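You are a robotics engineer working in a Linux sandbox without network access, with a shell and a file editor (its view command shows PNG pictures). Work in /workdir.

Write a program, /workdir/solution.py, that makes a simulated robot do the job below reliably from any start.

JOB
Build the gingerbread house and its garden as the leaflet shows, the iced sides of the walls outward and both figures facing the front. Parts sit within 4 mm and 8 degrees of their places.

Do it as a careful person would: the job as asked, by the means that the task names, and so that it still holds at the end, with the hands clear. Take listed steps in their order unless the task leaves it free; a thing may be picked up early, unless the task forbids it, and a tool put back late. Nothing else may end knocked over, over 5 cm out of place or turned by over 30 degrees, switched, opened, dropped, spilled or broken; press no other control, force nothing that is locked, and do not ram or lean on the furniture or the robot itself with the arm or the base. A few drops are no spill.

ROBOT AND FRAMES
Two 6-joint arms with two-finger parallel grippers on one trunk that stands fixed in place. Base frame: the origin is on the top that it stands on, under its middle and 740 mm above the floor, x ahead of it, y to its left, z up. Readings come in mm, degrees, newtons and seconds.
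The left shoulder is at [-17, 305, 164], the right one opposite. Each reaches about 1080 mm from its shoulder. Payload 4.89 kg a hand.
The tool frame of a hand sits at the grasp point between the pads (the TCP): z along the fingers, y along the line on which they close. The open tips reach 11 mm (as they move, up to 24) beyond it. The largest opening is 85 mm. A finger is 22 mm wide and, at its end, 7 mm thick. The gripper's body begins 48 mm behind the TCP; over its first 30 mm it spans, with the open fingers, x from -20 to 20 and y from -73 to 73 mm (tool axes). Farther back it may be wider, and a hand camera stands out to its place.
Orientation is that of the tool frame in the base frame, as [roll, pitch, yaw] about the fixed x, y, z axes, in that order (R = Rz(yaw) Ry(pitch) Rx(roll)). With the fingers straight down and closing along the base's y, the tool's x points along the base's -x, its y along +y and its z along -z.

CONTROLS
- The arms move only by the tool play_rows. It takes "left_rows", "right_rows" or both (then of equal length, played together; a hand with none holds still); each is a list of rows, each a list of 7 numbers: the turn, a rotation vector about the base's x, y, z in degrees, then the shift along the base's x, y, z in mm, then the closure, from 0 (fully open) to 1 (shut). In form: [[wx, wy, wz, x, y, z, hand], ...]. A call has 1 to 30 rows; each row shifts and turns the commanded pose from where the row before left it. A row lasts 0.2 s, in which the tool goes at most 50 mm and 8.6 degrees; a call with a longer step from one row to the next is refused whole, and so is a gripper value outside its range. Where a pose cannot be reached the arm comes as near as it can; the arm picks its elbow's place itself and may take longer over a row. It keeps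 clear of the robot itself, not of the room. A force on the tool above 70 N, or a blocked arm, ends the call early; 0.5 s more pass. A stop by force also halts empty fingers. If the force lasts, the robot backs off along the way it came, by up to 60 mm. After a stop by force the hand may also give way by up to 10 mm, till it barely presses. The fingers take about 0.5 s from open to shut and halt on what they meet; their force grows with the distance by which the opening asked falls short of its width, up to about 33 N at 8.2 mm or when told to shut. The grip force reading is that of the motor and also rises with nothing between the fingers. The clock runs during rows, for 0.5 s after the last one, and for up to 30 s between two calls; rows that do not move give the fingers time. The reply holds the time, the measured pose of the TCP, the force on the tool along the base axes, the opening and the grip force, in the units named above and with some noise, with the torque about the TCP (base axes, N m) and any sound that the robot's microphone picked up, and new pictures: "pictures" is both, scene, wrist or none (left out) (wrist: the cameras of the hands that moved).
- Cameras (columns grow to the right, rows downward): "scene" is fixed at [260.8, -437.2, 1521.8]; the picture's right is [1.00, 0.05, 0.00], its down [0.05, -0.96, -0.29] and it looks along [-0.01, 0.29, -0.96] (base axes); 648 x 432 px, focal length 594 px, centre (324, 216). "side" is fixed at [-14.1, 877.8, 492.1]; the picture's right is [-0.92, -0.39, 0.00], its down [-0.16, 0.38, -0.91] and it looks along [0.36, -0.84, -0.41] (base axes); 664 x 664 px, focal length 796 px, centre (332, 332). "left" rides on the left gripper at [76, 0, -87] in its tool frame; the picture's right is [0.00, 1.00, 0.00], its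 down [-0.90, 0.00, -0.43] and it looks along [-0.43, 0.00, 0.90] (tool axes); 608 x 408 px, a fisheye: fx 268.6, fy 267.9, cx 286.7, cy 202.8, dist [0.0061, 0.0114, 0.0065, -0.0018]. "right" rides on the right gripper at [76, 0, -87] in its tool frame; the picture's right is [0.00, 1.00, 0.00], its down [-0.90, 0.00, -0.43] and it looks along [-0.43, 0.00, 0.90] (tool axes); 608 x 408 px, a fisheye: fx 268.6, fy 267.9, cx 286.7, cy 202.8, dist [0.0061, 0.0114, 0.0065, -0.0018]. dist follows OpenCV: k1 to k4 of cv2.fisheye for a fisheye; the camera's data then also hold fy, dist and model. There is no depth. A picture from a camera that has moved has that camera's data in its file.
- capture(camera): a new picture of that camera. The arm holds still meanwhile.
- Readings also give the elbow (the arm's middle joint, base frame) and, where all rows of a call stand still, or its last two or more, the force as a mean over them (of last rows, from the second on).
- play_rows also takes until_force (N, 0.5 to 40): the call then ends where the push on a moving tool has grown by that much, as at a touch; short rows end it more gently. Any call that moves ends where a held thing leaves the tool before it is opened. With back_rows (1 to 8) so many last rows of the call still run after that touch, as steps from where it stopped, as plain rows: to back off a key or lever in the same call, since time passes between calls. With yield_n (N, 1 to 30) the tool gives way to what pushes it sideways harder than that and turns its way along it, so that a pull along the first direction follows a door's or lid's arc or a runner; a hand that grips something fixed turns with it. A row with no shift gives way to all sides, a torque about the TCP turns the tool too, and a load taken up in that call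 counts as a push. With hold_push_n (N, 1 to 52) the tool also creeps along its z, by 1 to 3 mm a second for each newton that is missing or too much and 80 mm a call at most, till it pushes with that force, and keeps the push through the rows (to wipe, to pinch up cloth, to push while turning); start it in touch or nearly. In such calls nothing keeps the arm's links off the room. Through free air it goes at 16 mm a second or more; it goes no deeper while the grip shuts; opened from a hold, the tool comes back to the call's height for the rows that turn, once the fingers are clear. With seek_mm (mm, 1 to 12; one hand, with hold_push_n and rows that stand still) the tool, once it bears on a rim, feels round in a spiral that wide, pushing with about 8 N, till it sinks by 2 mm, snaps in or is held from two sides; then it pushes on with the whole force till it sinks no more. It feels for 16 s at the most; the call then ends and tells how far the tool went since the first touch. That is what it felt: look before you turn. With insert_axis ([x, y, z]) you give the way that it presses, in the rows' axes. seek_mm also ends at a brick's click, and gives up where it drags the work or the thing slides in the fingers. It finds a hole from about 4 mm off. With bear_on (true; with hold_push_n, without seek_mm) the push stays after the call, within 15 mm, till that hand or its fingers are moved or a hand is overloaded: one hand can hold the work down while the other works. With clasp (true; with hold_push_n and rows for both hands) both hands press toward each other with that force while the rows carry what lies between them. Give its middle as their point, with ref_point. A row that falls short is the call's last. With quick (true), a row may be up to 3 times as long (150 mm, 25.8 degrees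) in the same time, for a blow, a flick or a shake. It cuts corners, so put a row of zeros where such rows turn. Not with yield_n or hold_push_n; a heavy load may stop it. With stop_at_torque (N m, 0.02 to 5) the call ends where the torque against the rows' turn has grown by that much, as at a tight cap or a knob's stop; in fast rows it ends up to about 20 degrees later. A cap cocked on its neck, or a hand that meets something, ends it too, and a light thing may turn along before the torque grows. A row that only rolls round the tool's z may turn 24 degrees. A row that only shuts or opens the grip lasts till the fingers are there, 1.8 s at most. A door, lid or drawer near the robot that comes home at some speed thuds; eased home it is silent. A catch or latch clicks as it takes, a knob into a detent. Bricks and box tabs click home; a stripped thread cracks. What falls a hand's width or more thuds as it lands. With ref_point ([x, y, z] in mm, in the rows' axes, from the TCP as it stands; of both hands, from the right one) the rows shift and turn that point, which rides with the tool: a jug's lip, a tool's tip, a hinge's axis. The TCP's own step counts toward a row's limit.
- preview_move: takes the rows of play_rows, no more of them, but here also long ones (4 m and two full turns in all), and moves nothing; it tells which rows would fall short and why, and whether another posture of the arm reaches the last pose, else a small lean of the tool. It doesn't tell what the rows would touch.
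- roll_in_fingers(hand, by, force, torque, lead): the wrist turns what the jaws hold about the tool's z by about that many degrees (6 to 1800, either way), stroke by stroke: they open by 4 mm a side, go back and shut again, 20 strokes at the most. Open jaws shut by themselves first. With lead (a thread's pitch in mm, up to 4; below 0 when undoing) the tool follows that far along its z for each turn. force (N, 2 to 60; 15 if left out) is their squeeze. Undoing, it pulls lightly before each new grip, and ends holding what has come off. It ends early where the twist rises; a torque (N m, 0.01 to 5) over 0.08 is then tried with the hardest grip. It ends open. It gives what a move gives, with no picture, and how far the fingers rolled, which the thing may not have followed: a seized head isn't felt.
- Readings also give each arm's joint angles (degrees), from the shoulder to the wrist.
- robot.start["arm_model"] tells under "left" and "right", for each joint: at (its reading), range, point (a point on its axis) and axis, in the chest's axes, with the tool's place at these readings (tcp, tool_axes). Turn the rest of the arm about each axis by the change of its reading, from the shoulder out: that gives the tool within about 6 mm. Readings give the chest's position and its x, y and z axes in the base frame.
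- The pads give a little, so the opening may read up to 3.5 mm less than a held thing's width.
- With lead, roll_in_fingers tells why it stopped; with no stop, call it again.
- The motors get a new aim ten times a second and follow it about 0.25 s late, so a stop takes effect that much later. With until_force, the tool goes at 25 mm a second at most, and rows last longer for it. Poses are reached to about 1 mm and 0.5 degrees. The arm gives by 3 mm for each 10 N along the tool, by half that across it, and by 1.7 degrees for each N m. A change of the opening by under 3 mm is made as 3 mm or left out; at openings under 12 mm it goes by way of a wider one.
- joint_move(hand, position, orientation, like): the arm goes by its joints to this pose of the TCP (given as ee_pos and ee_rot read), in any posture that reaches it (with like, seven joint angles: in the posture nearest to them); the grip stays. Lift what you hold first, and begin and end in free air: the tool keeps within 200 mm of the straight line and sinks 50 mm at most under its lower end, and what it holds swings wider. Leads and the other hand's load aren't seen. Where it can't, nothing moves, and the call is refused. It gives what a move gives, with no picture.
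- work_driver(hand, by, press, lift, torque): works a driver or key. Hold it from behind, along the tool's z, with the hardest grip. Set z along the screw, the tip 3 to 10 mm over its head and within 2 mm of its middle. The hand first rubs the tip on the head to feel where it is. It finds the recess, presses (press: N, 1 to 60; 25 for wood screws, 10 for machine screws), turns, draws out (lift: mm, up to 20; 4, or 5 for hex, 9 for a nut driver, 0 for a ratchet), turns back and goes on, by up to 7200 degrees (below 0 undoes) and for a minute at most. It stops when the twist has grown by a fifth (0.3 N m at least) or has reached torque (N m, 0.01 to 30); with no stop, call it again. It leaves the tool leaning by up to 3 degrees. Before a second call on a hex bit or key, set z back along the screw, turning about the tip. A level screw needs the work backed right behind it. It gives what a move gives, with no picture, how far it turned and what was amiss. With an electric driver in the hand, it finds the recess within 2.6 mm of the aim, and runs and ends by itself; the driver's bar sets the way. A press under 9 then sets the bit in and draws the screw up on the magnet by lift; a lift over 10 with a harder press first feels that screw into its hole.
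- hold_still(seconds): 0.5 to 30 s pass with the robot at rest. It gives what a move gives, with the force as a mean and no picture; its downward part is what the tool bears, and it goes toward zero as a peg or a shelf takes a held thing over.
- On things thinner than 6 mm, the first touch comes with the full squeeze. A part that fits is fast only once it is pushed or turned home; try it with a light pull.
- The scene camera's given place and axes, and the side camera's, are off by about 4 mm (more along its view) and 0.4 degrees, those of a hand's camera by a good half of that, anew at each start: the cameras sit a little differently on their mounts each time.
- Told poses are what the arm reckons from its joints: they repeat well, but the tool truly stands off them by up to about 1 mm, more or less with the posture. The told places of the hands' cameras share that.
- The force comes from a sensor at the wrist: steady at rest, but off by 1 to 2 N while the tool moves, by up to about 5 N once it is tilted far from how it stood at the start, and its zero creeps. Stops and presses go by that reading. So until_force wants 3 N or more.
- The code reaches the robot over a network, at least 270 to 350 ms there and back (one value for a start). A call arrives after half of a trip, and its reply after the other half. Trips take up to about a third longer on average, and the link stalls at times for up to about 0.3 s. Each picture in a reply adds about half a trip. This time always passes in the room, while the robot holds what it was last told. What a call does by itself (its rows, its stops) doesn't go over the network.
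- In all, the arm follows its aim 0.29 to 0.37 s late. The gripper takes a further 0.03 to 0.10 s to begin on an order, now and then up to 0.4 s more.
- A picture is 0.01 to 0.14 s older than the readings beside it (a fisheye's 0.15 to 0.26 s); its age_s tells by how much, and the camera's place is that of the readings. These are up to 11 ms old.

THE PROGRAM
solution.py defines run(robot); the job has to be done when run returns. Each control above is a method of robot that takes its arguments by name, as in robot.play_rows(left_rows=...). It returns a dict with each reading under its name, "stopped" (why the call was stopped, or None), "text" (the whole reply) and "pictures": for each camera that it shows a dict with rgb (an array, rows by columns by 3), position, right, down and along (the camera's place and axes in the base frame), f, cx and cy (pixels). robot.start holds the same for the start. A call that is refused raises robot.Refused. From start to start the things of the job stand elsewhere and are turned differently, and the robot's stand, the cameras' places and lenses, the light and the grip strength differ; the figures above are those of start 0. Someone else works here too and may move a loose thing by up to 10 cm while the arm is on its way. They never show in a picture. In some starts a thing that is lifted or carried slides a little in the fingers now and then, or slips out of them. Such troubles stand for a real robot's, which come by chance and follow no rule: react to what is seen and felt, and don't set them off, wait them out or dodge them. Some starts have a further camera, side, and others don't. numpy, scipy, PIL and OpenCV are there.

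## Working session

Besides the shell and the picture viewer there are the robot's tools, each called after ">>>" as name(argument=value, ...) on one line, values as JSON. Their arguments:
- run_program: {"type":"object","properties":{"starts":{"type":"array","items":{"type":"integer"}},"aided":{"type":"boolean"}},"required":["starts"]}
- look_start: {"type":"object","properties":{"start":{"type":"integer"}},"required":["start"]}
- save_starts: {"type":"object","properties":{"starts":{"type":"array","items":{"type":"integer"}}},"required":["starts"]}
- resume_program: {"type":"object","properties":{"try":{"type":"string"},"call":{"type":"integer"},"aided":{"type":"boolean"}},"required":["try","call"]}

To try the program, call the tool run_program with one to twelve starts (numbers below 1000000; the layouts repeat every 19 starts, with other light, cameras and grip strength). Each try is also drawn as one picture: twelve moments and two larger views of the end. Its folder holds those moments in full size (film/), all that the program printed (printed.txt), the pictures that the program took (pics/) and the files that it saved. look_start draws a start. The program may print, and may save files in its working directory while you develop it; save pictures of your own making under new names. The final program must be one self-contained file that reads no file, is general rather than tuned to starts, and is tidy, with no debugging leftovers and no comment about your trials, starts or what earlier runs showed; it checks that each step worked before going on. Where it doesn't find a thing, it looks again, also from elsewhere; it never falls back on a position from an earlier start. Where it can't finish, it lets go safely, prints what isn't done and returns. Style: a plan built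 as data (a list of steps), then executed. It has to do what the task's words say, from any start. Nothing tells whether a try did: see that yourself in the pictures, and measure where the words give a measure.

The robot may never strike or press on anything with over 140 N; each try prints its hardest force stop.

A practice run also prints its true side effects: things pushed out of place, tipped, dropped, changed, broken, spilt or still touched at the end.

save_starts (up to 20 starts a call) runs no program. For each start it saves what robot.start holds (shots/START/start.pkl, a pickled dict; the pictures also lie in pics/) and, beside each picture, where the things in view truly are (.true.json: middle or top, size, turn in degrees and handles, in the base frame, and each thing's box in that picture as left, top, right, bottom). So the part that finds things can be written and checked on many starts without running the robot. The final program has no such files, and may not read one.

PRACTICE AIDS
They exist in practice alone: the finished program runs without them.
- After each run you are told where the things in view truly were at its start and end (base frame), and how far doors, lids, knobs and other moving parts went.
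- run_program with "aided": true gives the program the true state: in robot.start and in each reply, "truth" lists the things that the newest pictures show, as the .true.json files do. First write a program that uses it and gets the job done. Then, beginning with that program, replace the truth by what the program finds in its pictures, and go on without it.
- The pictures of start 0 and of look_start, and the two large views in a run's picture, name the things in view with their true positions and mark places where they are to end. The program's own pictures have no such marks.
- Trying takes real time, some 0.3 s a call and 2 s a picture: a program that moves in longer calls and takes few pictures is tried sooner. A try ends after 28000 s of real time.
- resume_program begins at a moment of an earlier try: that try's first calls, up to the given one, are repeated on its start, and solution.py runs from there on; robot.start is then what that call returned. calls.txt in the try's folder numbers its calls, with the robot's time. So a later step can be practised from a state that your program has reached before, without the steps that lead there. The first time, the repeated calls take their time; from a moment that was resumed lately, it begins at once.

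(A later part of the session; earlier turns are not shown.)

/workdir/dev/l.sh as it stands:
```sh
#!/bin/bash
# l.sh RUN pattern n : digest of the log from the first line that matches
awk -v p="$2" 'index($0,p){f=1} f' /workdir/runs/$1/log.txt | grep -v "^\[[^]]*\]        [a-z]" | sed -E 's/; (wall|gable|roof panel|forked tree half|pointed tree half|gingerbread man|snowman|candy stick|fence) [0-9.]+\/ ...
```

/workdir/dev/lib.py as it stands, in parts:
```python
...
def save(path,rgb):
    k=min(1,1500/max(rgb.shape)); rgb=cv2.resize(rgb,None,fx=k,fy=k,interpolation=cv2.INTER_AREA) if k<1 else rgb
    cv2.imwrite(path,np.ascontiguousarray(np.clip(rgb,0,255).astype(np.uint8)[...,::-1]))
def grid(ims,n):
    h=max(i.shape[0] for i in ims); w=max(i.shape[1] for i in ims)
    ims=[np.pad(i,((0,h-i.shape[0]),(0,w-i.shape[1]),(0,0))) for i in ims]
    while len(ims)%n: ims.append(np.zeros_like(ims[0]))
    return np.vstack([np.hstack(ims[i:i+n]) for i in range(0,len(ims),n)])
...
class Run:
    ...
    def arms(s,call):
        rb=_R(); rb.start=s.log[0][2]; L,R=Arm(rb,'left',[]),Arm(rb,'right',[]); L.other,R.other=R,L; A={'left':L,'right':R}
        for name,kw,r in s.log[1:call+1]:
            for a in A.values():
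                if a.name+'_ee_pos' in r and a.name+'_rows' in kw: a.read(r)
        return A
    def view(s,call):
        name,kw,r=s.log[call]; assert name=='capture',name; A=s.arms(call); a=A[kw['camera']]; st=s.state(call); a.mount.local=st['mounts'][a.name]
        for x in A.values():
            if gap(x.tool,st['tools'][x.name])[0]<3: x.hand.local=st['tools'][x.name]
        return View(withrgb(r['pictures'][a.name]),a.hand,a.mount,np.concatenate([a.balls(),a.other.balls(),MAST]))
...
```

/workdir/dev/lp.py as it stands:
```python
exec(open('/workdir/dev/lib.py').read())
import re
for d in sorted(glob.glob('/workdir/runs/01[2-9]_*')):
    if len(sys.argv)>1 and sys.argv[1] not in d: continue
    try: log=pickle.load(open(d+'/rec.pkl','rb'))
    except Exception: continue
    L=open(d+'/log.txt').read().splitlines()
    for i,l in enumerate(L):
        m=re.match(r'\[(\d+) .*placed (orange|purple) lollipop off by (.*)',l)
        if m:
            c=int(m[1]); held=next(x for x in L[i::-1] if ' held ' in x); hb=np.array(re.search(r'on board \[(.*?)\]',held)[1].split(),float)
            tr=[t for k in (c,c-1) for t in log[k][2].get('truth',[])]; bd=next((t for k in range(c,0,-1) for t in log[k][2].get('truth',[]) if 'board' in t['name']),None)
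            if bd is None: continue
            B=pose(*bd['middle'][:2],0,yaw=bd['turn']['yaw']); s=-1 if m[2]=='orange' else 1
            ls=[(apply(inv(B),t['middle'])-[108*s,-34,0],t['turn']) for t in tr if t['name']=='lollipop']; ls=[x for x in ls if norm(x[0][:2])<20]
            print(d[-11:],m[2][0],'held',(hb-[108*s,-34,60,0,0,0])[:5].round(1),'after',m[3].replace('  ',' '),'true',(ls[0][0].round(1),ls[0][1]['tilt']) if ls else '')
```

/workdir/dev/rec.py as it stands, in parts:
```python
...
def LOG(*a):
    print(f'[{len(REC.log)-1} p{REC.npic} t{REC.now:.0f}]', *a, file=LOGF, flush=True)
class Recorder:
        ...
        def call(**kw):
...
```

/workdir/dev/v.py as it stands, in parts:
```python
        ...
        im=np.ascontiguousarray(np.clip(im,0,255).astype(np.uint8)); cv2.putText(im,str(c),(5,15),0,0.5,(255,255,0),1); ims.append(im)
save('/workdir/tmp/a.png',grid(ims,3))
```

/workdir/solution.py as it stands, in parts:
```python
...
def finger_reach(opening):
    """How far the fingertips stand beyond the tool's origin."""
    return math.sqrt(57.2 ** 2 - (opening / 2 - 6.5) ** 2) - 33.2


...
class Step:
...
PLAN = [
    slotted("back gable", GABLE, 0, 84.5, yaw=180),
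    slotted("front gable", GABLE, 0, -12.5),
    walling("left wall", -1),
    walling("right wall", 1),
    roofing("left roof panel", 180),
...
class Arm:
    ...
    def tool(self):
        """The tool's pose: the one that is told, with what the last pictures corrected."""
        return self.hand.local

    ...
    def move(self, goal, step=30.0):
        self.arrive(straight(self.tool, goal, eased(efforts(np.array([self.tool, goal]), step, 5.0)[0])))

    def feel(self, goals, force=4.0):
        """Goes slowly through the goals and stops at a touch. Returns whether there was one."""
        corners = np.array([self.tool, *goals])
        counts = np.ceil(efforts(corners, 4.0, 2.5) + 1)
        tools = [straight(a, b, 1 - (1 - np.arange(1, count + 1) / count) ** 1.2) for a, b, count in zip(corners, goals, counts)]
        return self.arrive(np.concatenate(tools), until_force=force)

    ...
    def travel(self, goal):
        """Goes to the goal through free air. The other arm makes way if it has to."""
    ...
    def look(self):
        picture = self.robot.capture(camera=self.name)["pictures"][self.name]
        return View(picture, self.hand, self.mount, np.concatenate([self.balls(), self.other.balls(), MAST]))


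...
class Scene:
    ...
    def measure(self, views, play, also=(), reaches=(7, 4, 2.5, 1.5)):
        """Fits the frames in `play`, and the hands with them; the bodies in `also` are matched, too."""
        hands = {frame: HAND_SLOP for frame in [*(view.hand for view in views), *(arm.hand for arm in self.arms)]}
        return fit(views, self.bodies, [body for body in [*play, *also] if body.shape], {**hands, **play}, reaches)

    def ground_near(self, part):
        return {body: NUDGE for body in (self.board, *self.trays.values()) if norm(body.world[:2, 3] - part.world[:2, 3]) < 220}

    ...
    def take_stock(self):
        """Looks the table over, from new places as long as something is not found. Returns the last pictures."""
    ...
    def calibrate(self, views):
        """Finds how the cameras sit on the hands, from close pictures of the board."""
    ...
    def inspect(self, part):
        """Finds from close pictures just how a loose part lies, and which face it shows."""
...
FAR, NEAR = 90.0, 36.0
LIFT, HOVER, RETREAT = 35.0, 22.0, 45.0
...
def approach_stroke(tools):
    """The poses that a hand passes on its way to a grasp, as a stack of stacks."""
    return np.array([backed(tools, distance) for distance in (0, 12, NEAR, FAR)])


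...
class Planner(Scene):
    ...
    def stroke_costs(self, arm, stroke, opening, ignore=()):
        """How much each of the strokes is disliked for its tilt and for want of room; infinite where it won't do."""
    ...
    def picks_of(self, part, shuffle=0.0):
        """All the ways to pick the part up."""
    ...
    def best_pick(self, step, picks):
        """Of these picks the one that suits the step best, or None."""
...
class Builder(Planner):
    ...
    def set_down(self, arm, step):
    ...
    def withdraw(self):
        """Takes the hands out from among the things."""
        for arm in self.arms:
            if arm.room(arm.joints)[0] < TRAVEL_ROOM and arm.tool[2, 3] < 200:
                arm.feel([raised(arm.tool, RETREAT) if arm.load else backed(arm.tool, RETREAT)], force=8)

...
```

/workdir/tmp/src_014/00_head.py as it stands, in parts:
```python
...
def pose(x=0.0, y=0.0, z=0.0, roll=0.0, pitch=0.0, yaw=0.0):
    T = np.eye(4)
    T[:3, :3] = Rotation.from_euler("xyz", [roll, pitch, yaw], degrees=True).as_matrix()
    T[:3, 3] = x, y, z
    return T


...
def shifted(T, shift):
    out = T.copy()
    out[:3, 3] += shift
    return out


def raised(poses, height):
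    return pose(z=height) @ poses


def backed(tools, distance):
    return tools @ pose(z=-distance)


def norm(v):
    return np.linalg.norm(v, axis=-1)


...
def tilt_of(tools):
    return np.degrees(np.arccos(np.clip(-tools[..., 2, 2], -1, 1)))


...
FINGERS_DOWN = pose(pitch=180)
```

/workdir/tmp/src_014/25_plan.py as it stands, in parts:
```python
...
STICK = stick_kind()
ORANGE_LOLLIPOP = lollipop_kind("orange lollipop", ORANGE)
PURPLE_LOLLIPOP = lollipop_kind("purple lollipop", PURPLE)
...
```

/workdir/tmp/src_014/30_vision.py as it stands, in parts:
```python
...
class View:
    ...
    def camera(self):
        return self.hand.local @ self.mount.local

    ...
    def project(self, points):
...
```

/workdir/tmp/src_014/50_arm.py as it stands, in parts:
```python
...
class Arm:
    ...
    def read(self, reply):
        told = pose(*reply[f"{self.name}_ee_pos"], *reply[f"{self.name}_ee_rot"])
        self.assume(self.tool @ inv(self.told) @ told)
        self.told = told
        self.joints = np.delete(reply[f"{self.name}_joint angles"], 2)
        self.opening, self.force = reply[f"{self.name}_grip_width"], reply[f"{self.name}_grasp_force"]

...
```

```bash
cd /workdir; export OMP_NUM_THREADS=1; sed -i "s/bd\['middle'\]/bd['centre']/; s/bd\['turn'\]\['yaw'\]/bd['yaw']/; s/t\['middle'\]/t['centre']/; s/t\['turn'\])/t)/" dev/lp.py; python dev/lp.py | sed 's/array//; s/  */ /g'
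```

```text
012_start11 o held [ 0.2 0. -1.1 -0.5 0.4] after [-0.6 4.6 -0.2 -5. -2.6 0. ] true (([ 1. , 3.2, 41. ]), 7)
/013_start1 o held [ 0.3 0.3 -0.5 1. -0.6] after [-2.8 4.5 -0.1 -5.5 -5.1 0. ] true (([-2.6, -0.1, 41. ]), 8)
/013_start1 p held [ 0.2 0.4 -0.1 0.2 -1. ] after [ 5.2 0.9 0.1 -1.2 6.1 0. ] true 
013_start10 o held [-0.2 -0.1 -0.5 -0.7 0.3] after [ 0.2 -0.1 0.2 -0.4 -0.4 -0. ] true (([ 1., 0., 41.]), 1)
013_start10 p held [-0.4 -0.5 -0.5 -0.8 0.3] after [ 2.1 5. -0.2 -0.4 3.1 0. ] true 
013_start10 p held [-0.2 0.2 -1.2 -0.3 -0.2] after [ 1.4 -3.9 -2.7 4.4 2.2 0. ] true 
013_start15 o held [-0.3 0.3 -0.1 0.8 0.1] after [-2. -0.3 0.3 -0.7 -1.4 -0. ] true (([-0., 1., 41.]), 2)
013_start15 p held [-0.4 -0.4 0. -0.2 -0. ] after [ 0.3 -5.3 0.4 4.9 -0.1 -0. ] true 
/013_start2 o held [-0.1 0.1 -1.5 -0.1 -0.1] after [ 4.8 1.6 -0.3 1.9 0.7 0. ] true (([ 2., 2., 41.]), 7)
/013_start2 o held [ 0.2 -0.5 -1. 0.4 -0.1] after [ 0.2 -0.2 0.1 -0.1 2.1 -0. ] true (([ 0., 0., 41.]), 0)
/013_start2 p held [-0.1 -0.5 -0.9 -0.5 0.5] after [ 3.3 -3.6 -0.1 3.7 3.5 -0. ] true 
/013_start5 o held [ 0.3 0.3 -0.1 0.1 -0.9] after [ 2.6 2.7 0.4 -2.4 2.8 0. ] true (([-1., 2., 41.]), 5)
/013_start5 p held [ 0. 0.2 -0.2 1.4 -1.4] after [-3.6 -3.5 0.9 1.7 -4.7 -0. ] true 
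/013_start6 o held [-0.1 -0.1 -0.7 0.2 0.1] after [-0.1 -0.3 -0.2 0.4 0.1 0. ] true (([ 0., -1., 41.]), 0)
/013_start6 p held [ 0.6 0.3 -1. 1. 0.9] after [-2.3 2.5 -0.1 -2. -1.4 0. ] true 
/013_start8 o held [ 0.5 0.3 0.2 -0.7 -0.1] after [-2.6 -2.5 0.7 -0.2 -4. -0. ] true (([ 1., -3., 41.]), 7)
/013_start9 o held [ 0.1 -0.1 0.2 -0.2 -1.1] after [-0.1 1.3 0.5 -0. -0.6 0. ] true (([ 1.7, -0.6, 41. ]), 2)
/013_start9 p held [ 0.1 -0.1 0.8 0.4 -0.2] after [-0.2 -0.1 1.6 0.5 0.6 0. ] true 
014_start20 o held [ 0.4 0.3 -0.8 -0.1 1.1] after [-4.6 2.4 0. -3.9 -1.9 -0. ] true (([-2.6, 0.9, 41. ]), 8)
014_start20 o held [-0.3 0.4 -1.1 0. -0.2] after [-4. 3.3 -0. -0.8 0.7 0. ] true (([-2.6, 0.9, 41. ]), 8)
014_start20 o held [ 0.7 0. -0.9 -0.2 -1.3] after [ 1.5 3.6 -2.8 1. -1.1 0. ] true (([ 0.5, 3.9, 41. ]), 8)
014_start24 o held [ 0.2 0.2 -0.5 -0.1 -0.1] after [ 3.2 -3.4 0.2 3.9 4.9 0. ] true (([ 3., 0., 41.]), 8)
014_start24 p held [-0.5 0.7 -0.7 -0.2 0.4] after [ 4.3 0.6 -0. -1.5 5.2 -0. ] true 
014_start26 o held [-0.4 -0.2 -0.9 -0.2 0. ] after [ 0.4 -6.1 -1. 1.2 2.3 0. ] true (([-2.6, 1.9, 41. ]), 11)
014_start26 o held [-0.4 0.6 -0.8 0.1 -0.2] after [-1.6 -5.9 -0.7 -1. 2.2 0. ] true (([ 3.4, -2.2, 41. ]), 11)
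014_start26 o held [ 0.1 -0.2 -1.6 0.3 -0. ] after [ 2.3 5.6 -0. -6.2 0.5 0. ] true (([-3.6, -1.1, 41. ]), 10)
014_start27 o held [ 0.1 -0.2 -0.4 0.2 0.1] after [ 5. 1.5 -0.1 -1.5 6.9 -0. ] true (([-0.2, -3.8, 41. ]), 8)
014_start27 p held [-0.2 -0.1 -1. -0.2 -0. ] after [-3.9 -3.1 -0.3 2.5 -5.3 -0. ] true 
014_start29 o held [ 0.5 -0.3 -0.9 -0.1 0.4] after [-5.3 2.9 -0.3 -2.9 0.2 0. ] true (([-3., -2., 41.]), 9)
014_start29 o held [ 0.3 0.6 -1.4 -0.3 -0.1] after [ 4.3 -0.7 0. 1.9 6.6 0. ] true (([-2., -2., 41.]), 6)
014_start29 p held [-0.3 0.2 -0.8 -0. -0.3] after [ 3.7 2.3 -0.3 -2.3 5. -0. ] true 
014_start30 o held [ 0.1 0.4 -0.9 1.5 0.8] after [ 4.6 -2.3 0.1 4.7 2.2 -0. ] true (([ 2.1, -0.7, 41. ]), 8)
014_start30 p held [-0.3 0.1 -0.5 0.2 -0.6] after [ 3.1 0.4 -0.3 -1.3 2.4 -0. ] true 
014_start31 o held [-0.2 -0.3 -1.2 0. 0.9] after [-4.5 3.4 -0.2 -3.2 -4.7 -0. ] true (([-3.4, -1.9, 41. ]), 8)
014_start31 p held [ 0.6 0. -0.8 -0.2 -0.8] after [-0.5 0.4 0. 0.2 -0.8 -0. ] true 
014_start32 o held [-0.3 0.5 -0.2 -0.3 -1.2] after [ 0.6 2.6 0.2 0.1 -1.6 -0. ] true (([-1., 0., 41.]), 5)
014_start32 p held [-0.3 0.2 -0.4 0.3 -1.1] after [ 4.4 -1.8 -0.3 2.5 4.7 -0. ] true 
014_start33 o held [ 0. 0.2 -0.5 -1.7 -1.5] after [ 0.2 -0.1 -0.2 -0.5 0.2 0. ] true (([ 0., 0., 41.]), 0)
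014_start33 p held [-0.1 -0.2 -0.3 -0.5 0.1] after [ 5.9 1. -0.8 -4. 7.4 -0. ] true 
014_start33 p held [-0.1 0. -1. -0.4 0.3] after [ 0.6 -6.3 -0.6 4.6 -2.7 -0. ] true 
014_start33 p held [-0.1 -0.6 -1.4 -0.5 0. ] after [ 0.6 6. -0.1 -6.3 0.5 -0. ] true 
014_start33 p held [ 0.4 -0.3 -0.8 -0.3 0.1] after [-4.3 -5.2 -0.7 6.4 -5.5 -0. ] true 
014_start33 p held [-0.1 -0.4 -0.7 -0.2 -0.2] after [-1.1 -6.1 -0.1 4.8 2.4 0. ] true 
014_start33 p held [-0.1 0. -0.4 0.2 -0. ] after [ 0.8 0.8 0.3 -0.3 -0.7 -0. ] true 
014_start35 o held [-0.3 0.1 -0.5 0.3 0. ] after [ 5. 0.6 -0.1 -0.5 6.9 -0. ] true (([ 3. , -0.6, 41. ]), 8)
014_start35 p held [-0.3 0.2 -0.2 0.3 0.4] after [ 5.4 -0.9 0.4 -0.5 6.7 -0. ] true 
014_start37 o held [-0.4 0. -0.3 0. 1. ] after [ 1.5 3.2 0.1 -2.9 1. -0. ] true (([-2., 1., 41.]), 5)
014_start37 p held [-0.6 -0.1 0.3 0.4 -0.1] after [-3.8 -3.9 -0.1 4.9 -4.1 0. ] true 
```

```bash
cd /workdir; export OMP_NUM_THREADS=1; cat > dev/exp1.py <<'EOF'


def true_tilt(place):
    for name, kw, r in REC.log[::-1][:2]:
        for t in r.get('truth', []):
            if t['name'] == 'lollipop' and norm(np.array(t['centre'][:2]) - place[:2, 3]) < 20:
                return t['tilt']
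    return -1


def _run(robot):
    B = Builder(robot)
    for arm in B.arms:
        arm.move(raised(arm.tool, max(380 - arm.tool[2, 3], 0)))
    B.calibrate(B.take_stock())
    base = PLAN[13]
    open_to = Arm.open_to
    mode = {}

    def patched(self, opening):
        if mode.get('armed') and not self.load and self.force > 1.0 and opening > 25:
            mode['armed'] = False
            if mode['stepwise']:
                for w in (21.7, 24.8):
                    open_to(self, w)
                    LOG('     step', w, self.opening, self.force)
            open_to(self, opening)
            self.look(); mode['opened'] = true_tilt(B.board.world @ base.place)
        else:
            open_to(self, opening)
    Arm.open_to = patched
    part = next(p for p in B.bodies if p.kind is base.kind)
    for trial in range(24):
        try:
            z, stepwise_, tilt = (-0.5, 1.2)[trial % 2], trial // 2 % 2, (0, 45)[trial // 4 % 2]
            step = Step(base.name, base.kind, base.place, (base.way[0], raised(base.place, z)))
            arm = B.arms[0]
            if not arm.load:
                if part in B.unsure: B.inspect(part)
                picks = []
                for p in B.picks_of(part, 1.0):
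                    if p.arm is arm:
                        picks.append(p._replace(costs=p.costs + np.abs(tilt_of(part.world @ p.holds) - tilt) / 3))
                pick = B.best_pick(step, picks)
                B.pick(arm, part, pick.grip, pick.hold)
            mode.update(armed=True, stepwise=stepwise_, opened=None)
            B.set_down(arm, step)
            place = B.board.world @ base.place
            off = (part.world - place)[:3, 3]
            after = true_tilt(place)
            lean_tool = (arm.tool[:3, :3].T @ off).round(1)
            res = ''
            if norm(off[:2]) > 2.5:
                heading = math.degrees(math.atan2(off[1], off[0]))
                tools = [backed(pose(*place[:3, 3], yaw=heading + 90 + flip) @ FINGERS_DOWN, finger_reach(21) - 7.5) for flip in (0, 180)]
                costs = B.stroke_costs(arm, approach_stroke(np.array(tools)), 38, [part])
                goal = tools[costs.argmin()]
                arm.travel(backed(goal, NEAR)); arm.open_to(38); v = [arm.look()]
                B.measure(v, {**B.ground_near(part), part: part.kind.play})
                goal = shifted(goal, (B.board.world @ base.place - place)[:3, 3])
                arm.feel([goal])
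                gap_ = (22.0, 23.5)[trial // 8 % 2]
                for w in (31, 28, 25, gap_) if gap_ < 23 else (32.5, 29.5, 26.5, gap_):
                    open_to(arm, w)
                f = arm.opening, arm.force
                open_to(arm, 30); arm.move(backed(arm.tool, RETREAT), step=12)
                B.measure([arm.look(), arm.other.look()], {**B.ground_near(part), part: part.kind.play})
                res = f'righted gap {gap_} {f} -> {true_tilt(place)} {norm((part.world - place)[:2, 3]):.1f}'
            LOG('RESULT z', z, 'stepwise', stepwise_, 'tilt', tilt, 'opened', mode['opened'], 'after', after, lean_tool, res)
        except Setback:
            mode['armed'] = False
            try:
                B.withdraw(); B.take_stock()
            except Setback:
                pass
EOF
cat dev/build.sh; dev/build.sh dev/rec.py dev/exp1.py; python -m py_compile solution.py; tail -5 solution.py; grep -n "def backed" -A3 src/00_head.py; dev/l.sh 014_start23 "STEP orange" 200 | grep -v " fit .* board" | sed -n 1,40p
```

```text
#!/bin/bash
# usage: build.sh [extra files...]   (no args: the final program)
cd /workdir; cat src/*.py "$@" > solution.py; python3 -m py_compile solution.py && wc -l solution.py
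2117 solution.py
            mode['armed'] = False
            try:
                B.withdraw(); B.take_stock()
            except Setback:
                pass
57:def backed(tools, distance):
58-    return tools @ pose(z=-distance)
59-
60-
[431] STEP orange lol 0
[437] fit 2 tray 0.76/1344 [0. 0. 0. -0. 0. 0.1]; orange lol 0.78/152 [0.1 -0.4 0.2 -0.1 0. 0. ]
[437] inspected orange lol [250.2 529.2 17.2 88. -0.9 -20.4] -> [250.2 528.7 18.5 90. -0.9 -21.3]
[437] chose orange lol [376.4 165.6 59.5 -0. 0. -175.4] cost 10.0
[437] pick right orange lol [250.2 528.7 18.5 90. -0.9 -21.3] grip 1 tilt 40 tool in part [3. 18.3 7. -148.7 45.6 112.5]
[441] fit 1 tray 0.87/291 [0.4 0.3 -0. 0. -0. -0.1]; orange lol 0.87/63 [0.3 0.8 -0.2 -0.6 0.3 -0. ]
[443] fit 2 tray 0.84/612 [-0. 0. -0. -0. 0. 0.]; orange lol 0.92/150 [0.2 1.2 0.3 -3.6 0.5 0. ]
[445] felt [-2.3, 1.8, -0.9]
[446] grip 18.5 -> 20.8 4.9
[454] held doubt [-0.7 0.4 0.7 -11.8 5.5 3.8] w 20.8 4.8 on board [-109.8 -33.1 100.7 6.8 -11.1 -117.4]
[455] felt [4.5, -2.1, -4.3]
[457] held [-0. 0. -0. 0.5 0.1 -1.6] w 20.8 5.1 on board [-107.5 -34.2 79.2 0.2 1.5 -119.5]
[458] stopped: stopped in row 7 (right hand): the force on the tool changed by as much as was asked; the commanded pose now lies on the row's line, as far along as the tool got [4.0, -2.4, -
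[460] held doubt [0. 0.1 -0.1 -1.9 0.2 0.2] w 20.8 5.2 on board [-108.7 -34.3 69.2 0.6 -1.4 -118.4]
[461] felt [4.1, -2.2, -4.4]
[462] felt [4.2, -2.4, -4.2]
[464] held [-0. 0. -0. 0.1 0. -0.5] w 20.8 4.8 on board [-107.7 -33.8 58.5 0.5 0.4 -119.6]
[468] SETBACK the orange lol did not stay in its place
[469] felt [4.6, -2.6, -4.1]
[469] SETBACK the right arm did not arrive (it fell short)
[470] felt [4.6, -2.4, -4.5]
[470] SETBACK the right arm did not arrive (it fell short)
[471] felt [4.4, -2.5, -4.5]
[471] SETBACK the right arm did not arrive (it fell short)
[472] felt [4.5, -2.4, -4.3]
[472] SETBACK the right arm did not arrive (it fell short)
[473] felt [4.5, -2.2, -4.2]
[473] SETBACK the right arm did not arrive (it fell short)
[474] felt [4.6, -2.4, -4.5]
[474] SETBACK the right arm did not arrive (it fell short)
[475] felt [4.5, -2.2, -4.5]
[475] SETBACK the right arm did not arrive (it fell short)
[476] felt [4.8, -2.5, -4.3]
[476] SETBACK the right arm did not arrive (it fell short)
[477] felt [4.5, -2.4, -4.3]
[477] SETBACK the right arm did not arrive (it fell short)
[478] felt [4.5, -2.3, -4.3]
[478] SETBACK the right arm did not arrive (it fell short)
[479] felt [4.6, -2.4, -4.5]
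[479] SETBACK the right arm did not arrive (it fell short)
```

>>> run_program(starts=[33,30,35,21], aided=true)

```text
start 33: the program ran to its end; ended at 1825 s after 641 calls; force stops 0; side effects: gb lolly0 is still touched; picture: runs/015_start33/film.png
truly, at the start (base frame, mm): iced house board middle [255.0, 150.0, 13.0], turned -90.0 degrees; gingerbread gable middle [347.0, 393.0, 60.0], turned -90.0 degrees; gingerbread gable middle [345.0, -95.0, 60.0], turned -90.0 degrees; gingerbread wall middle [301.0, 371.0, 36.0], turned -90.0 degrees; gingerbread wall middle [299.0, -73.0, 36.0], turned -90.0 degrees; forked tree half middle [301.0, 455.0, 38.0], turned -90.0 degrees; forked tree half middle [299.0, -157.0, 38.0], turned -90.0 degrees; pointed tree half middle [347.0, 505.0, 46.0], turned -90.0 degrees; pointed tree half middle [345.0, -207.0, 46.0], turned -90.0 degrees; gingerbread man middle [301.0, 517.0, 40.0], turned -90.0 degrees; snowman biscuit middle [299.0, -219.0, 41.0], turned -90.0 degrees; biscuit fence middle [197.0, 501.0, 26.0], turned -90.0 degrees; biscuit fence middle [195.0, -203.0, 26.0], turned -90.0 degrees; gingerbread roof panel middle [231.0, 387.0, 20.0], turned 89.0 degrees; lollipop middle [249.0, 509.0, 37.0], turned -90.0 degrees; gingerbread roof panel middle [191.0, -91.0, 20.0], turned -90.0 degrees
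truly, at the end (base frame, mm): iced house board middle [255.0, 150.0, 13.0], turned -90.0 degrees; gingerbread gable middle [347.0, 393.0, 60.0], turned -90.0 degrees; gingerbread gable middle [345.0, -95.0, 60.0], turned -90.0 degrees; gingerbread wall middle [301.0, 371.0, 36.0], turned -90.0 degrees; gingerbread wall middle [299.0, -73.0, 36.0], turned -90.0 degrees; forked tree half middle [301.0, 455.0, 38.0], turned -90.0 degrees; forked tree half middle [299.0, -157.0, 38.0], turned -90.0 degrees; pointed tree half middle [347.0, 505.0, 46.0], turned -90.0 degrees; pointed tree half middle [345.0, -207.0, 46.0], turned -90.0 degrees; gingerbread man middle [301.0, 517.0, 40.0], turned -90.0 degrees; snowman biscuit middle [299.0, -219.0, 41.0], turned -90.0 degrees; biscuit fence middle [197.0, 501.0, 26.0], turned -90.0 degrees; biscuit fence middle [195.0, -203.0, 26.0], turned -90.0 degrees; gingerbread roof panel middle [231.0, 387.0, 20.0], turned 89.0 degrees; lollipop middle [230.0, 247.0, 110.0], turned 62.0 degrees; gingerbread roof panel middle [191.0, -91.0, 20.0], turned -90.0 degrees

start 30: the program ran to its end; ended at 2467 s after 804 calls; force stops 0; side effects: gb lolly0 broken; picture: runs/015_start30/film.png
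truly, at the start (base frame, mm): iced house board middle [294.0, 51.0, 13.0], turned -92.0 degrees; gingerbread gable middle [388.0, 297.0, 60.0], turned -88.0 degrees; gingerbread gable middle [380.0, -194.0, 60.0], turned -89.0 degrees; gingerbread wall middle [342.0, 274.0, 36.0], turned -88.0 degrees; gingerbread wall middle [334.0, -172.0, 36.0], turned -89.0 degrees; forked tree half middle [340.0, 358.0, 38.0], turned -88.0 degrees; forked tree half middle [335.0, -256.0, 38.0], turned -89.0 degrees; pointed tree half middle [385.0, 409.0, 46.0], turned -88.0 degrees; pointed tree half middle [382.0, -306.0, 46.0], turned -89.0 degrees; gingerbread man middle [339.0, 420.0, 40.0], turned -88.0 degrees; snowman biscuit middle [336.0, -318.0, 41.0], turned -89.0 degrees; biscuit fence middle [235.0, 401.0, 26.0], turned -88.0 degrees; biscuit fence middle [232.0, -304.0, 26.0], turned -89.0 degrees; gingerbread roof panel middle [234.0, 289.0, 20.0], turned -88.0 degrees; lollipop middle [287.0, 410.0, 37.0], turned -89.0 degrees; gingerbread roof panel middle [226.0, -192.0, 20.0], turned -89.0 degrees
truly, at the end (base frame, mm): iced house board middle [294.0, 51.0, 13.0], turned -92.0 degrees; gingerbread gable middle [388.0, 297.0, 60.0], turned -88.0 degrees; gingerbread gable middle [380.0, -194.0, 60.0], turned -89.0 degrees; gingerbread wall middle [342.0, 274.0, 36.0], turned -88.0 degrees; gingerbread wall middle [334.0, -172.0, 36.0], turned -89.0 degrees; forked tree half middle [340.0, 358.0, 38.0], turned -88.0 degrees; forked tree half middle [335.0, -256.0, 38.0], turned -89.0 degrees; pointed tree half middle [385.0, 409.0, 46.0], turned -88.0 degrees; pointed tree half middle [382.0, -306.0, 46.0], turned -89.0 degrees; gingerbread man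 middle [339.0, 420.0, 40.0], turned -88.0 degrees; snowman biscuit middle [336.0, -318.0, 41.0], turned -89.0 degrees; biscuit fence middle [235.0, 401.0, 26.0], turned -88.0 degrees; biscuit fence middle [232.0, -304.0, 26.0], turned -89.0 degrees; gingerbread roof panel middle [234.0, 289.0, 20.0], turned -88.0 degrees; lollipop middle [260.0, 161.0, 40.0], turned -100.0 degrees; gingerbread roof panel middle [226.0, -192.0, 20.0], turned -89.0 degrees

start 35: the program ran to its end; ended at 2579 s after 965 calls; force stops 0; side effects: none; picture: runs/015_start35/film.png
truly, at the start (base frame, mm): iced house board middle [285.0, 97.0, 13.0], turned -87.0 degrees; gingerbread gable middle [381.0, 337.0, 60.0], turned -92.0 degrees; gingerbread gable middle [397.0, -143.0, 60.0], turned -90.0 degrees; gingerbread wall middle [334.0, 317.0, 36.0], turned -92.0 degrees; gingerbread wall middle [351.0, -121.0, 36.0], turned -90.0 degrees; forked tree half middle [337.0, 400.0, 38.0], turned -92.0 degrees; forked tree half middle [351.0, -205.0, 38.0], turned -90.0 degrees; pointed tree half middle [384.0, 449.0, 46.0], turned -92.0 degrees; pointed tree half middle [397.0, -255.0, 46.0], turned -90.0 degrees; gingerbread man middle [339.0, 462.0, 40.0], turned -92.0 degrees; snowman biscuit middle [351.0, -267.0, 41.0], turned -90.0 degrees; biscuit fence middle [234.0, 450.0, 26.0], turned -92.0 degrees; biscuit fence middle [247.0, -251.0, 26.0], turned -90.0 degrees; gingerbread roof panel middle [227.0, 338.0, 20.0], turned -92.0 degrees; lollipop middle [286.0, 456.0, 37.0], turned -92.0 degrees; gingerbread roof panel middle [243.0, -139.0, 20.0], turned -90.0 degrees
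truly, at the end (base frame, mm): iced house board middle [285.0, 97.0, 13.0], turned -87.0 degrees; gingerbread gable middle [381.0, 337.0, 60.0], turned -92.0 degrees; gingerbread gable middle [397.0, -143.0, 60.0], turned -90.0 degrees; gingerbread wall middle [334.0, 317.0, 36.0], turned -92.0 degrees; gingerbread wall middle [351.0, -121.0, 36.0], turned -90.0 degrees; forked tree half middle [337.0, 400.0, 38.0], turned -92.0 degrees; forked tree half middle [351.0, -205.0, 38.0], turned -90.0 degrees; pointed tree half middle [384.0, 449.0, 46.0], turned -92.0 degrees; pointed tree half middle [397.0, -255.0, 46.0], turned -90.0 degrees; gingerbread man middle [339.0, 462.0, 40.0], turned -92.0 degrees; snowman biscuit middle [351.0, -267.0, 41.0], turned -90.0 degrees; biscuit fence middle [234.0, 450.0, 26.0], turned -92.0 degrees; biscuit fence middle [247.0, -251.0, 26.0], turned -90.0 degrees; gingerbread roof panel middle [227.0, 338.0, 20.0], turned -92.0 degrees; lollipop middle [243.0, 207.0, 41.0], turned 20.0 degrees; gingerbread roof panel middle [243.0, -139.0, 20.0], turned -90.0 degrees

start 21: the program ran to its end; ended at 2217 s after 719 calls; force stops 0; side effects: gb lolly0 broken; picture: runs/015_start21/film.png
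truly, at the start (base frame, mm): iced house board middle [255.0, 100.0, 13.0], turned -90.0 degrees; gingerbread gable middle [347.0, 333.0, 60.0], turned -93.0 degrees; gingerbread gable middle [347.0, -143.0, 60.0], turned -90.0 degrees; gingerbread wall middle [300.0, 314.0, 36.0], turned -93.0 degrees; gingerbread wall middle [301.0, -121.0, 36.0], turned -90.0 degrees; forked tree half middle [305.0, 398.0, 38.0], turned -93.0 degrees; forked tree half middle [301.0, -205.0, 38.0], turned -90.0 degrees; pointed tree half middle [353.0, 445.0, 46.0], turned -93.0 degrees; pointed tree half middle [347.0, -255.0, 46.0], turned -90.0 degrees; gingerbread man middle [308.0, 459.0, 40.0], turned -93.0 degrees; snowman biscuit middle [301.0, -267.0, 41.0], turned -90.0 degrees; biscuit fence middle [203.0, 449.0, 26.0], turned -93.0 degrees; biscuit fence middle [197.0, -251.0, 26.0], turned -90.0 degrees; gingerbread roof panel middle [193.0, 337.0, 20.0], turned -93.0 degrees; lollipop middle [255.0, 454.0, 37.0], turned -93.0 degrees; gingerbread roof panel middle [176.0, -123.0, 20.0], turned -95.0 degrees
truly, at the end (base frame, mm): iced house board middle [255.0, 100.0, 13.0], turned -90.0 degrees; gingerbread gable middle [347.0, 333.0, 60.0], turned -93.0 degrees; gingerbread gable middle [347.0, -143.0, 60.0], turned -90.0 degrees; gingerbread wall middle [300.0, 314.0, 36.0], turned -93.0 degrees; gingerbread wall middle [301.0, -121.0, 36.0], turned -90.0 degrees; forked tree half middle [305.0, 398.0, 38.0], turned -93.0 degrees; forked tree half middle [301.0, -205.0, 38.0], turned -90.0 degrees; pointed tree half middle [353.0, 445.0, 46.0], turned -93.0 degrees; pointed tree half middle [347.0, -255.0, 46.0], turned -90.0 degrees; gingerbread man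 middle [308.0, 459.0, 40.0], turned -93.0 degrees; snowman biscuit middle [301.0, -267.0, 41.0], turned -90.0 degrees; biscuit fence middle [203.0, 449.0, 26.0], turned -93.0 degrees; biscuit fence middle [197.0, -251.0, 26.0], turned -90.0 degrees; gingerbread roof panel middle [193.0, 337.0, 20.0], turned -93.0 degrees; lollipop middle [224.0, 206.0, 41.0], turned 105.0 degrees; gingerbread roof panel middle [176.0, -123.0, 20.0], turned -95.0 degrees
```

```bash
cd /workdir; for s in 33 30 35 21; do echo == $s; grep "RESULT\|SETBACK\|stopped" runs/015_start$s/log.txt | sed -E 's/ p[0-9]+ t[0-9]+//; s/ +/ /g; s/RESULT //; s/stepwise/sw/; s/orange lollipop/lol/; s/stopped in row [0-9]+ .left hand.: the force.*got//' | cut -c1-120; done
```

```text
== 33
[57] stopped:  [-0.5, -0.9, 0.3]
[76] z -0.5 sw 0 tilt 0 opened 8 after 8 [-3.3 2.4 -1. ] righted gap 22.0 (22.4, 0.1) -> 5 3.6
[117] z 1.2 sw 0 tilt 0 opened 4 after 4 [2.1 1.4 0.2] righted gap 22.0 (22.4, 0.0) -> 7 5.0
[161] z -0.5 sw 1 tilt 0 opened 6 after 6 [ 3. 1.8 -0.5] righted gap 22.0 (22.4, 0.0) -> 5 2.6
[179] SETBACK the lol has shifted too far in the fingers
[221] z -0.5 sw 0 tilt 45 opened 8 after 8 [-2.8 -4.3 0.1] righted gap 22.0 (22.4, 0.1) -> 7 4.3
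[260] z 1.2 sw 0 tilt 45 opened 8 after 8 [ 3.2 -2.6 -3.5] righted gap 22.0 (22.4, 0.2) -> 7 5.2
[280] stopped:  [1.1, 1.0, 1.6]
[293] SETBACK the lol did not stay in its place
[333] SETBACK the lol is not where it was
[357] SETBACK the lol is not where it was
[417] SETBACK the lol has shifted too far in the fingers
[437] SETBACK the lol does not sit in the fingers as it did
[451] SETBACK the lol does not sit in the fingers as it did
[465] SETBACK the lol does not sit in the fingers as it did
[479] SETBACK the lol does not sit in the fingers as it did
[496] SETBACK the lol does not sit in the fingers as it did
[513] SETBACK the lol does not sit in the fingers as it did
[528] SETBACK the lol does not sit in the fingers as it did
[543] SETBACK the lol does not sit in the fingers as it did
[558] SETBACK the lol does not sit in the fingers as it did
[573] SETBACK the lol does not sit in the fingers as it did
[588] SETBACK the lol does not sit in the fingers as it did
[603] SETBACK the lol does not sit in the fingers as it did
[618] SETBACK the lol does not sit in the fingers as it did
[633] SETBACK the lol does not sit in the fingers as it did
== 30
[65] z -0.5 sw 0 tilt 0 opened 2 after 2 [ 0. -1.8 -0.5] 
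[107] z 1.2 sw 0 tilt 0 opened 4 after 4 [-2.6 -1.3 0.2] righted gap 22.0 (22.3, 0.1) -> 2 0.5
[116] stopped: stopped in row 7 (left hand): the held thing left the tool; the commanded pose is now the measured one [-
[117] SETBACK the lol has slipped out of the fingers
[145] stopped: stopped in row 3 (left hand): the held thing left the tool; the commanded pose is now the measured one [0
[182] z 1.2 sw 1 tilt 0 opened 9 after 9 [-3.4 4.4 0.7] righted gap 22.0 (22.3, 0.1) -> 8 7.2
[185] SETBACK the lol is not where it was
[229] stopped:  [-0.3, 1.3, -1.2]
[240] SETBACK the lol did not stay in its place
[279] SETBACK the lol has shifted too far in the fingers
[311] z 1.2 sw 1 tilt 45 opened 2 after 2 [ 0.5 -1.4 -0.7] 
[355] z -0.5 sw 0 tilt 0 opened 10 after 10 [ 5. -0.9 3. ] righted gap 23.5 (24.1, 0.2) -> 8 2.7
[364] stopped: stopped in row 3 (left hand): the held thing left the tool; the commanded pose is now the measured one [0
[399] z 1.2 sw 0 tilt 0 opened 10 after 10 [ 5.1 2. -1.7] righted gap 23.5 (24.1, 0.0) -> 10 4.7
[402] SETBACK the lol is not where it was
[433] stopped: stopped in row 3 (left hand): the held thing left the tool; the commanded pose is now the measured one [-
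[437] stopped: stopped in row 3 (left hand): the held thing left the tool; the commanded pose is now the measured one [-
[470] z 1.2 sw 1 tilt 0 opened 10 after 10 [-6.3 -0.5 0.9] righted gap 23.5 (24.4, 0.1) -> 11 4.8
[473] SETBACK the lol is not where it was
[497] SETBACK the lol is not where it was
[520] SETBACK the lol is not where it was
[554] stopped: stopped in row 3 (left hand): the held thing left the tool; the commanded pose is now the measured one [-
[556] stopped: stopped in row 3 (left hand): the held thing left the tool; the commanded pose is now the measured one [-
[590] z 1.2 sw 1 tilt 45 opened 3 after 3 [-0.6 3.1 0.4] righted gap 23.5 (23.5, 0.1) -> 3 4.3
[593] SETBACK the lol is not where it was
[616] SETBACK the lol is not where it was
[639] SETBACK the lol is not where it was
[662] SETBACK the lol is not where it was
[686] SETBACK the lol is not where it was
[724] stopped: stopped in row 3 (left hand): the held thing left the tool; the commanded pose is now the measured one [0
[756] z 1.2 sw 0 tilt 45 opened 12 after 12 [ 5.6 0.6 -3.5] righted gap 22.0 (22.9, 0.1) -> 12 7.5
[759] SETBACK the lol is not where it was
[787] SETBACK the lol is not where it was
== 35
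[78] z -0.5 sw 0 tilt 0 opened 5 after 5 [-2.1 -2.8 -0.2] righted gap 22.0 (22.0, 0.1) -> 9 5.2
[117] z 1.2 sw 0 tilt 0 opened 8 after 8 [4.7 0.9 0.7] righted gap 22.0 (22.0, 0.1) -> 4 2.3
[160] z -0.5 sw 1 tilt 0 opened 8 after 8 [-5. 0.7 -0.2] righted gap 22.0 (22.3, 0.0) -> 2 2.0
[201] z 1.2 sw 1 tilt 0 opened 5 after 5 [3.3 1.1 0.3] righted gap 22.0 (22.9, 0.0) -> 0 0.8
[244] z -0.5 sw 0 tilt 45 opened 7 after 7 [-3. 0.5 3.2] righted gap 22.0 (22.3, 0.2) -> 5 1.8
[284] z 1.2 sw 0 tilt 45 opened 7 after 7 [ 0.9 5. -0.8] righted gap 22.0 (22.9, 0.1) -> 4 2.7
[313] z -0.5 sw 1 tilt 45 opened 3 after 3 [ 1.5 -0.5 -1.3] 
[342] z 1.2 sw 1 tilt 45 opened 3 after 3 [ 1.7 0.3 -1.3] 
[367] stopped:  [0.6, -1.4, 1.1]
[386] z -0.5 sw 0 tilt 0 opened 7 after 8 [ 3. -4.1 0.1] righted gap 23.5 (23.5, 0.1) -> 2 1.9
[428] z 1.2 sw 0 tilt 0 opened 8 after 8 [ 2.4 4.9 -0.2] righted gap 23.5 (24.1, 0.1) -> 7 4.4
[469] z -0.5 sw 1 tilt 0 opened 4 after 4 [-3.2 0.7 0. ] righted gap 23.5 (23.2, 0.1) -> 3 3.9
[501] z 1.2 sw 1 tilt 0 opened 4 after 4 [ 2. -0.1 -0.3] 
[544] z -0.5 sw 0 tilt 45 opened 8 after 8 [ 2.2 -4.8 2.8] righted gap 23.5 (23.2, 0.0) -> 3 7.5
[587] z 1.2 sw 0 tilt 45 opened 4 after 4 [ 2.1 -0.9 -1.7] righted gap 23.5 (24.1, 0.1) -> 8 3.9
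[616] z -0.5 sw 1 tilt 45 opened 2 after 2 [ 1.6 -0.3 1.3] 
[657] z 1.2 sw 1 tilt 45 opened 8 after 8 [-0.7 -5.5 -0.4] righted gap 23.5 (23.5, 0.0) -> 8 5.8
[660] SETBACK the lol is not where it was
[724] z 1.2 sw 0 tilt 0 opened 5 after 5 [ 3.1 -0.6 0.3] righted gap 22.0 (22.3, 0.0) -> 7 3.0
[768] z -0.5 sw 1 tilt 0 opened 8 after 8 [ 5. -0.9 0.7] righted gap 22.0 (22.0, 0.0) -> 8 5.4
[806] z 1.2 sw 1 tilt 0 opened 2 after 2 [ 2.3 0.5 -0.4] 
[835] z -0.5 sw 0 tilt 45 opened 0 after 0 [ 0.1 -0.6 -0.2] 
[880] z 1.2 sw 0 tilt 45 opened 7 after 8 [2.7 4.3 2.1] righted gap 22.0 (22.0, 0.0) -> 9 5.0
[888] stopped: stopped in row 3 (left hand): the held thing left the tool; the commanded pose is now the measured one [-
[916] z -0.5 sw 1 tilt 45 opened 1 after 1 [-0.2 0.4 -0.1] 
[930] stopped: stopped in row 3 (left hand): the held thing left the tool; the commanded pose is now the measured one [0
[965] z 1.2 sw 1 tilt 45 opened 2 after 2 [1.8 1. 1.5] righted gap 22.0 (22.0, 0.1) -> 10 3.4
== 21
[76] z -0.5 sw 0 tilt 0 opened 8 after 8 [-5.3 1.1 -1. ] righted gap 22.0 (22.0, 0.0) -> 4 2.6
[84] stopped: stopped in row 3 (left hand): the held thing left the tool; the commanded pose is now the measured one [0.
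[117] z 1.2 sw 0 tilt 0 opened 8 after 9 [ 2.1 5.4 -0.1] righted gap 22.0 (22.4, 0.1) -> 8 5.9
[120] SETBACK the lol is not where it was
[156] stopped: stopped in row 3 (left hand): the held thing left the tool; the commanded pose is now the measured one [-
[158] stopped: stopped in row 3 (left hand): the held thing left the tool; the commanded pose is now the measured one [-
[177] stopped:  [-1.1, 0.0, -0.4]
[184] SETBACK the lol does not go into its place
[209] stopped:  [-0.4, -0.6, 0.1]
[216] SETBACK the lol does not go into its place
[243] stopped:  [0.5, -0.2, 1.0]
[247] stopped:  [-0.2, -0.2, 0.9]
[258] SETBACK the lol did not stay in its place
[322] z -0.5 sw 1 tilt 45 opened 8 after 12 [-1.5 4.4 4.4] righted gap 22.0 (22.4, 0.1) -> 8 5.5
[326] SETBACK the lol is not where it was
[349] SETBACK the lol is not where it was
[372] SETBACK the lol is not where it was
[395] SETBACK the lol is not where it was
[418] SETBACK the lol is not where it was
[442] SETBACK the lol is not where it was
[466] SETBACK the lol is not where it was
[490] SETBACK the lol is not where it was
[514] SETBACK the lol is not where it was
[539] SETBACK the lol is not where it was
[562] SETBACK the lol is not where it was
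[585] SETBACK the lol is not where it was
[608] SETBACK the lol is not where it was
[631] SETBACK the lol is not where it was
[655] SETBACK the lol is not where it was
[679] SETBACK the lol is not where it was
[703] SETBACK the lol is not where it was
```

```bash
cd /workdir; export OMP_NUM_THREADS=1; cat > dev/lt.py <<'EOF'
import pickle,glob,sys,itertools
for d in sorted(glob.glob('/workdir/runs/01[2-4]_*')):
    log=pickle.load(open(d+'/rec.pkl','rb')); seq=[]
    for nm,kw,r in log:
        for t in r.get('truth',[]):
            if t['name']=='lollipop' and t['tilt']<20 and t['centre'][2]<42:
                seq.append((('T' if t['centre'][2]<39 else 'B')+str(t['tilt']),r['time'],tuple(t['centre'])))
    out=[]
    for k,g in itertools.groupby(seq,key=lambda s:s[0]):
        g=list(g); out.append(f'{k}@{g[0][1]:.0f}-{g[-1][1]:.0f}')
    print(d[-11:],*out[:14])
EOF
python dev/lt.py
```

```text
Traceback (most recent call last):
  File "/workdir/dev/lt.py", line 7, in <module>
    seq.append((('T' if t['centre'][2]<39 else 'B')+str(t['tilt']),r['time'],tuple(t['centre'])))
                                                                   ~^^^^^^^^
KeyError: 'time'
```

```bash
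cd /workdir; export OMP_NUM_THREADS=1; sed -i "s/for nm,kw,r in log:/now=0\n    for nm,kw,r in log:\n        now=r.get('time',now)/; s/r\['time'\],tuple/now,tuple/" dev/lt.py; python dev/lt.py
```

```text
012_start11 T3@0-1023 T4@1024-1380 B1@1417-1417 B7@1421-2185
012_start12
012_start17
/012_start3
/013_start1 B0@1869-1869 B6@1874-1874 B8@1876-2310
013_start10 B1@1222-1389 B0@1395-1708
013_start13
013_start14 T3@0-159 T4@161-589 T5@591-2448
013_start15 B1@1087-1087 B2@1092-1370 B3@1370-1438
/013_start2 T3@0-282 T4@284-921 T5@923-934 T6@935-1076 T8@1077-1079 B2@1119-1119 B7@1124-1157 B8@1158-1158 B1@1336-1336 B0@1340-1798
/013_start4
/013_start5 B0@1068-1068 B5@1072-1344 B6@1348-1478
/013_start6 T3@0-273 T4@275-674 T5@676-905 T6@907-910 T7@913-1060 T8@1062-1063 B1@1104-1104 B0@1109-1716
/013_start7 B1@1436-1436 B13@1441-1623 B12@1625-1640
/013_start8 B2@1227-1227 B7@1231-2269
/013_start9 B1@1415-1493 B2@1498-2055
014_start20 B0@1225-1225 B7@1229-1229 B8@1232-1518 B9@1520-1520 B0@1554-1554 B15@1563-1563
014_start23 B13@1193-1193
014_start24 B1@1218-1218 B8@1222-1576
014_start26 B2@1619-1619 B4@1773-1773 B11@1778-1833 B2@1880-1880 B11@1884-2014 B10@2121-2138
014_start27 B1@1096-1096 B9@1100-1100 B8@1103-1176 B9@1180-1322 B8@1322-1322 B9@1328-1396
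014_start29 B1@1159-1159 B7@1163-1163 B9@1166-1207 B1@1249-1249 B6@1253-1327 B8@1329-1519
014_start30 T3@0-702 T4@704-1113 B1@1152-1152 B8@1156-1435
014_start31 B1@1069-1069 B8@1073-1278 B9@1282-1343
014_start32 B1@1570-1570 B5@1575-1840 B6@1843-1843 B8@1846-1972
014_start33 T3@0-527 T4@530-1017 B1@1046-1126 B0@1130-2233
014_start35 T3@0-670 T4@672-1056 B1@1095-1095 B8@1100-1542
014_start37 B0@1133-1133 B5@1139-1289 B6@1294-1344 B7@1348-1408
```

```bash
cd /workdir; export OMP_NUM_THREADS=1; for s in 33 30 35 21; do echo == $s; grep " grip [0-9.]* ->" runs/015_start$s/log.txt | sed -E 's/\[([0-9]+) .*grip /\1:/; s/ -> />/; s/ /,/' | tr '\n' ' ' | cut -c1-900; echo; done; python - <<'EOF'
import pickle
for s in (30,21):
    log=pickle.load(open(f'/workdir/runs/015_start{s}/rec.pkl','rb'))
    for i,(n,kw,r) in enumerate(log):
        t=r.get('text','')
        if any(w in t.lower() for w in('crack','snap','thud','click','sound','clink')): print(s,i,[l for l in t.splitlines() if any(w in l.lower() for w in('crack','snap','thud','click','sound'))])
EOF
grep -il "broke" runs/015_start21/* 2>/dev/null; ls runs/015_start21
```

```text
== 33
45:18.5>20.1,4.5 85:18.5>20.1,3.9 126:18.5>20.1,4.4 170:18.5>20.5,4.9 230:18.5>20.5,5.4 269:18.5>20.5,5.2 402:18.5>20.8,6.1 

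== 30
44:18.5>20.0,2.7 46:17.9>19.7,5.7 74:18.5>20.0,4.6 115:18.5>20.3,4.5 147:17.9>18.8,1.6 149:17.3>18.8,2.4 214:18.5>19.7,3.4 269:18.5>20.3,3.5 321:18.5>20.0,2.8 323:17.9>20.0,5.9 366:17.9>18.8,1.2 368:17.3>18.3,2.5 431:18.5>19.7,1.0 433:17.9>18.8,1.2 435:17.3>18.3,2.2 437:16.7>18.0,2.6 550:17.9>18.8,1.2 552:17.3>18.3,2.0 554:16.7>17.7,1.2 556:16.1>17.7,3.3 718:17.9>18.0,0.8 722:16.7>17.7,1.5 724:16.1>17.7,2.3 

== 35
45:18.5>20.9,2.9 47:17.9>20.3,4.2 87:18.5>20.3,3.2 125:18.5>20.3,1.6 127:17.9>20.0,4.0 168:18.5>20.3,3.6 211:18.5>20.0,2.9 213:17.9>19.7,4.5 252:18.5>20.9,4.1 293:18.5>20.3,3.1 322:18.5>20.3,3.1 352:18.5>20.9,2.7 354:17.9>20.3,4.3 394:18.5>20.0,2.2 396:17.9>19.7,4.1 436:18.5>20.0,3.2 478:18.5>20.0,2.6 480:17.9>20.0,4.3 510:18.5>19.7,3.0 512:17.9>20.0,3.0 552:18.5>19.7,2.9 554:17.9>19.7,5.0 595:18.5>20.0,3.2 625:18.5>20.3,3.4 688:18.5>20.3,2.9 690:17.9>20.0,4.3 732:18.5>20.0,2.4 734:17.9>20.0,2.5 736:17.3>19.7,4.1 779:18.5>20.3,2.6 781:17.9>20.0,4.4 815:18.5>20.0,3.0 817:17.9>20.0,3.1 845:18.5>20.0,2.7 847:17.9>19.7,4.5 888:18.5>19.7,2.8 890:17.9>19.7,2.6 892:17.3>19.7,4.0 926:18.5>19.1,1.1 928:17.9>19.1,2.3 930:17.3>18.3,3.0 

== 21
44:18.5>20.0,6.8 84:18.5>18.8,0.8 86:17.9>18.8,2.7 152:18.5>19.6,1.6 154:17.9>19.2,2.6 156:17.3>18.0,1.6 158:16.7>18.0,2.0 289:18.5>20.4,7.9 

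30 236 ['heard: thud']
calls.txt
film
film.png
log.txt
pics
printed.txt
rec.pkl
solution.py
states.pkl
```

```bash
cd /workdir; export OMP_NUM_THREADS=1; cat > dev/v2.py <<'EOF'
# usage: v2.py RUN x y z half call... : raw crops round a point, truth noted
exec(open('/workdir/dev/lib.py').read())
ims=[]
for spec in sys.argv[1:]:
    run,P,h,calls=spec.split(':'); R=Run(run); P=np.array(P.split(','),float); h=float(h)
    for c in map(int,calls.split(',')):
        while R.log[c][0]!='capture': c-=1
        v=R.view(c); px=v.project(P); r=270*h/norm(P-v.camera[:3,3]); S=150
        M=np.array([[S/r,0,S-px[0]*S/r],[0,S/r,S-px[1]*S/r]]); im=cv2.warpAffine(v.rgb,M,(2*S,2*S),flags=cv2.INTER_CUBIC)
        im=np.ascontiguousarray(np.clip(im,0,255).astype(np.uint8)); t=[(t['size'],t['tilt']) for t in R.log[c][2].get('truth',[]) if t['name']=='lollipop']
        cv2.putText(im,f'{c} {t}',(5,15),0,0.4,(255,0,0),1); ims.append(im)
save('/workdir/tmp/a.png',grid(ims,5))
EOF
python dev/v2.py 015_start21:221,208,45:36:67,81,108,120,326 015_start30:263,160,45:36:72,114,185,402,787
```

```text
(no output)
```

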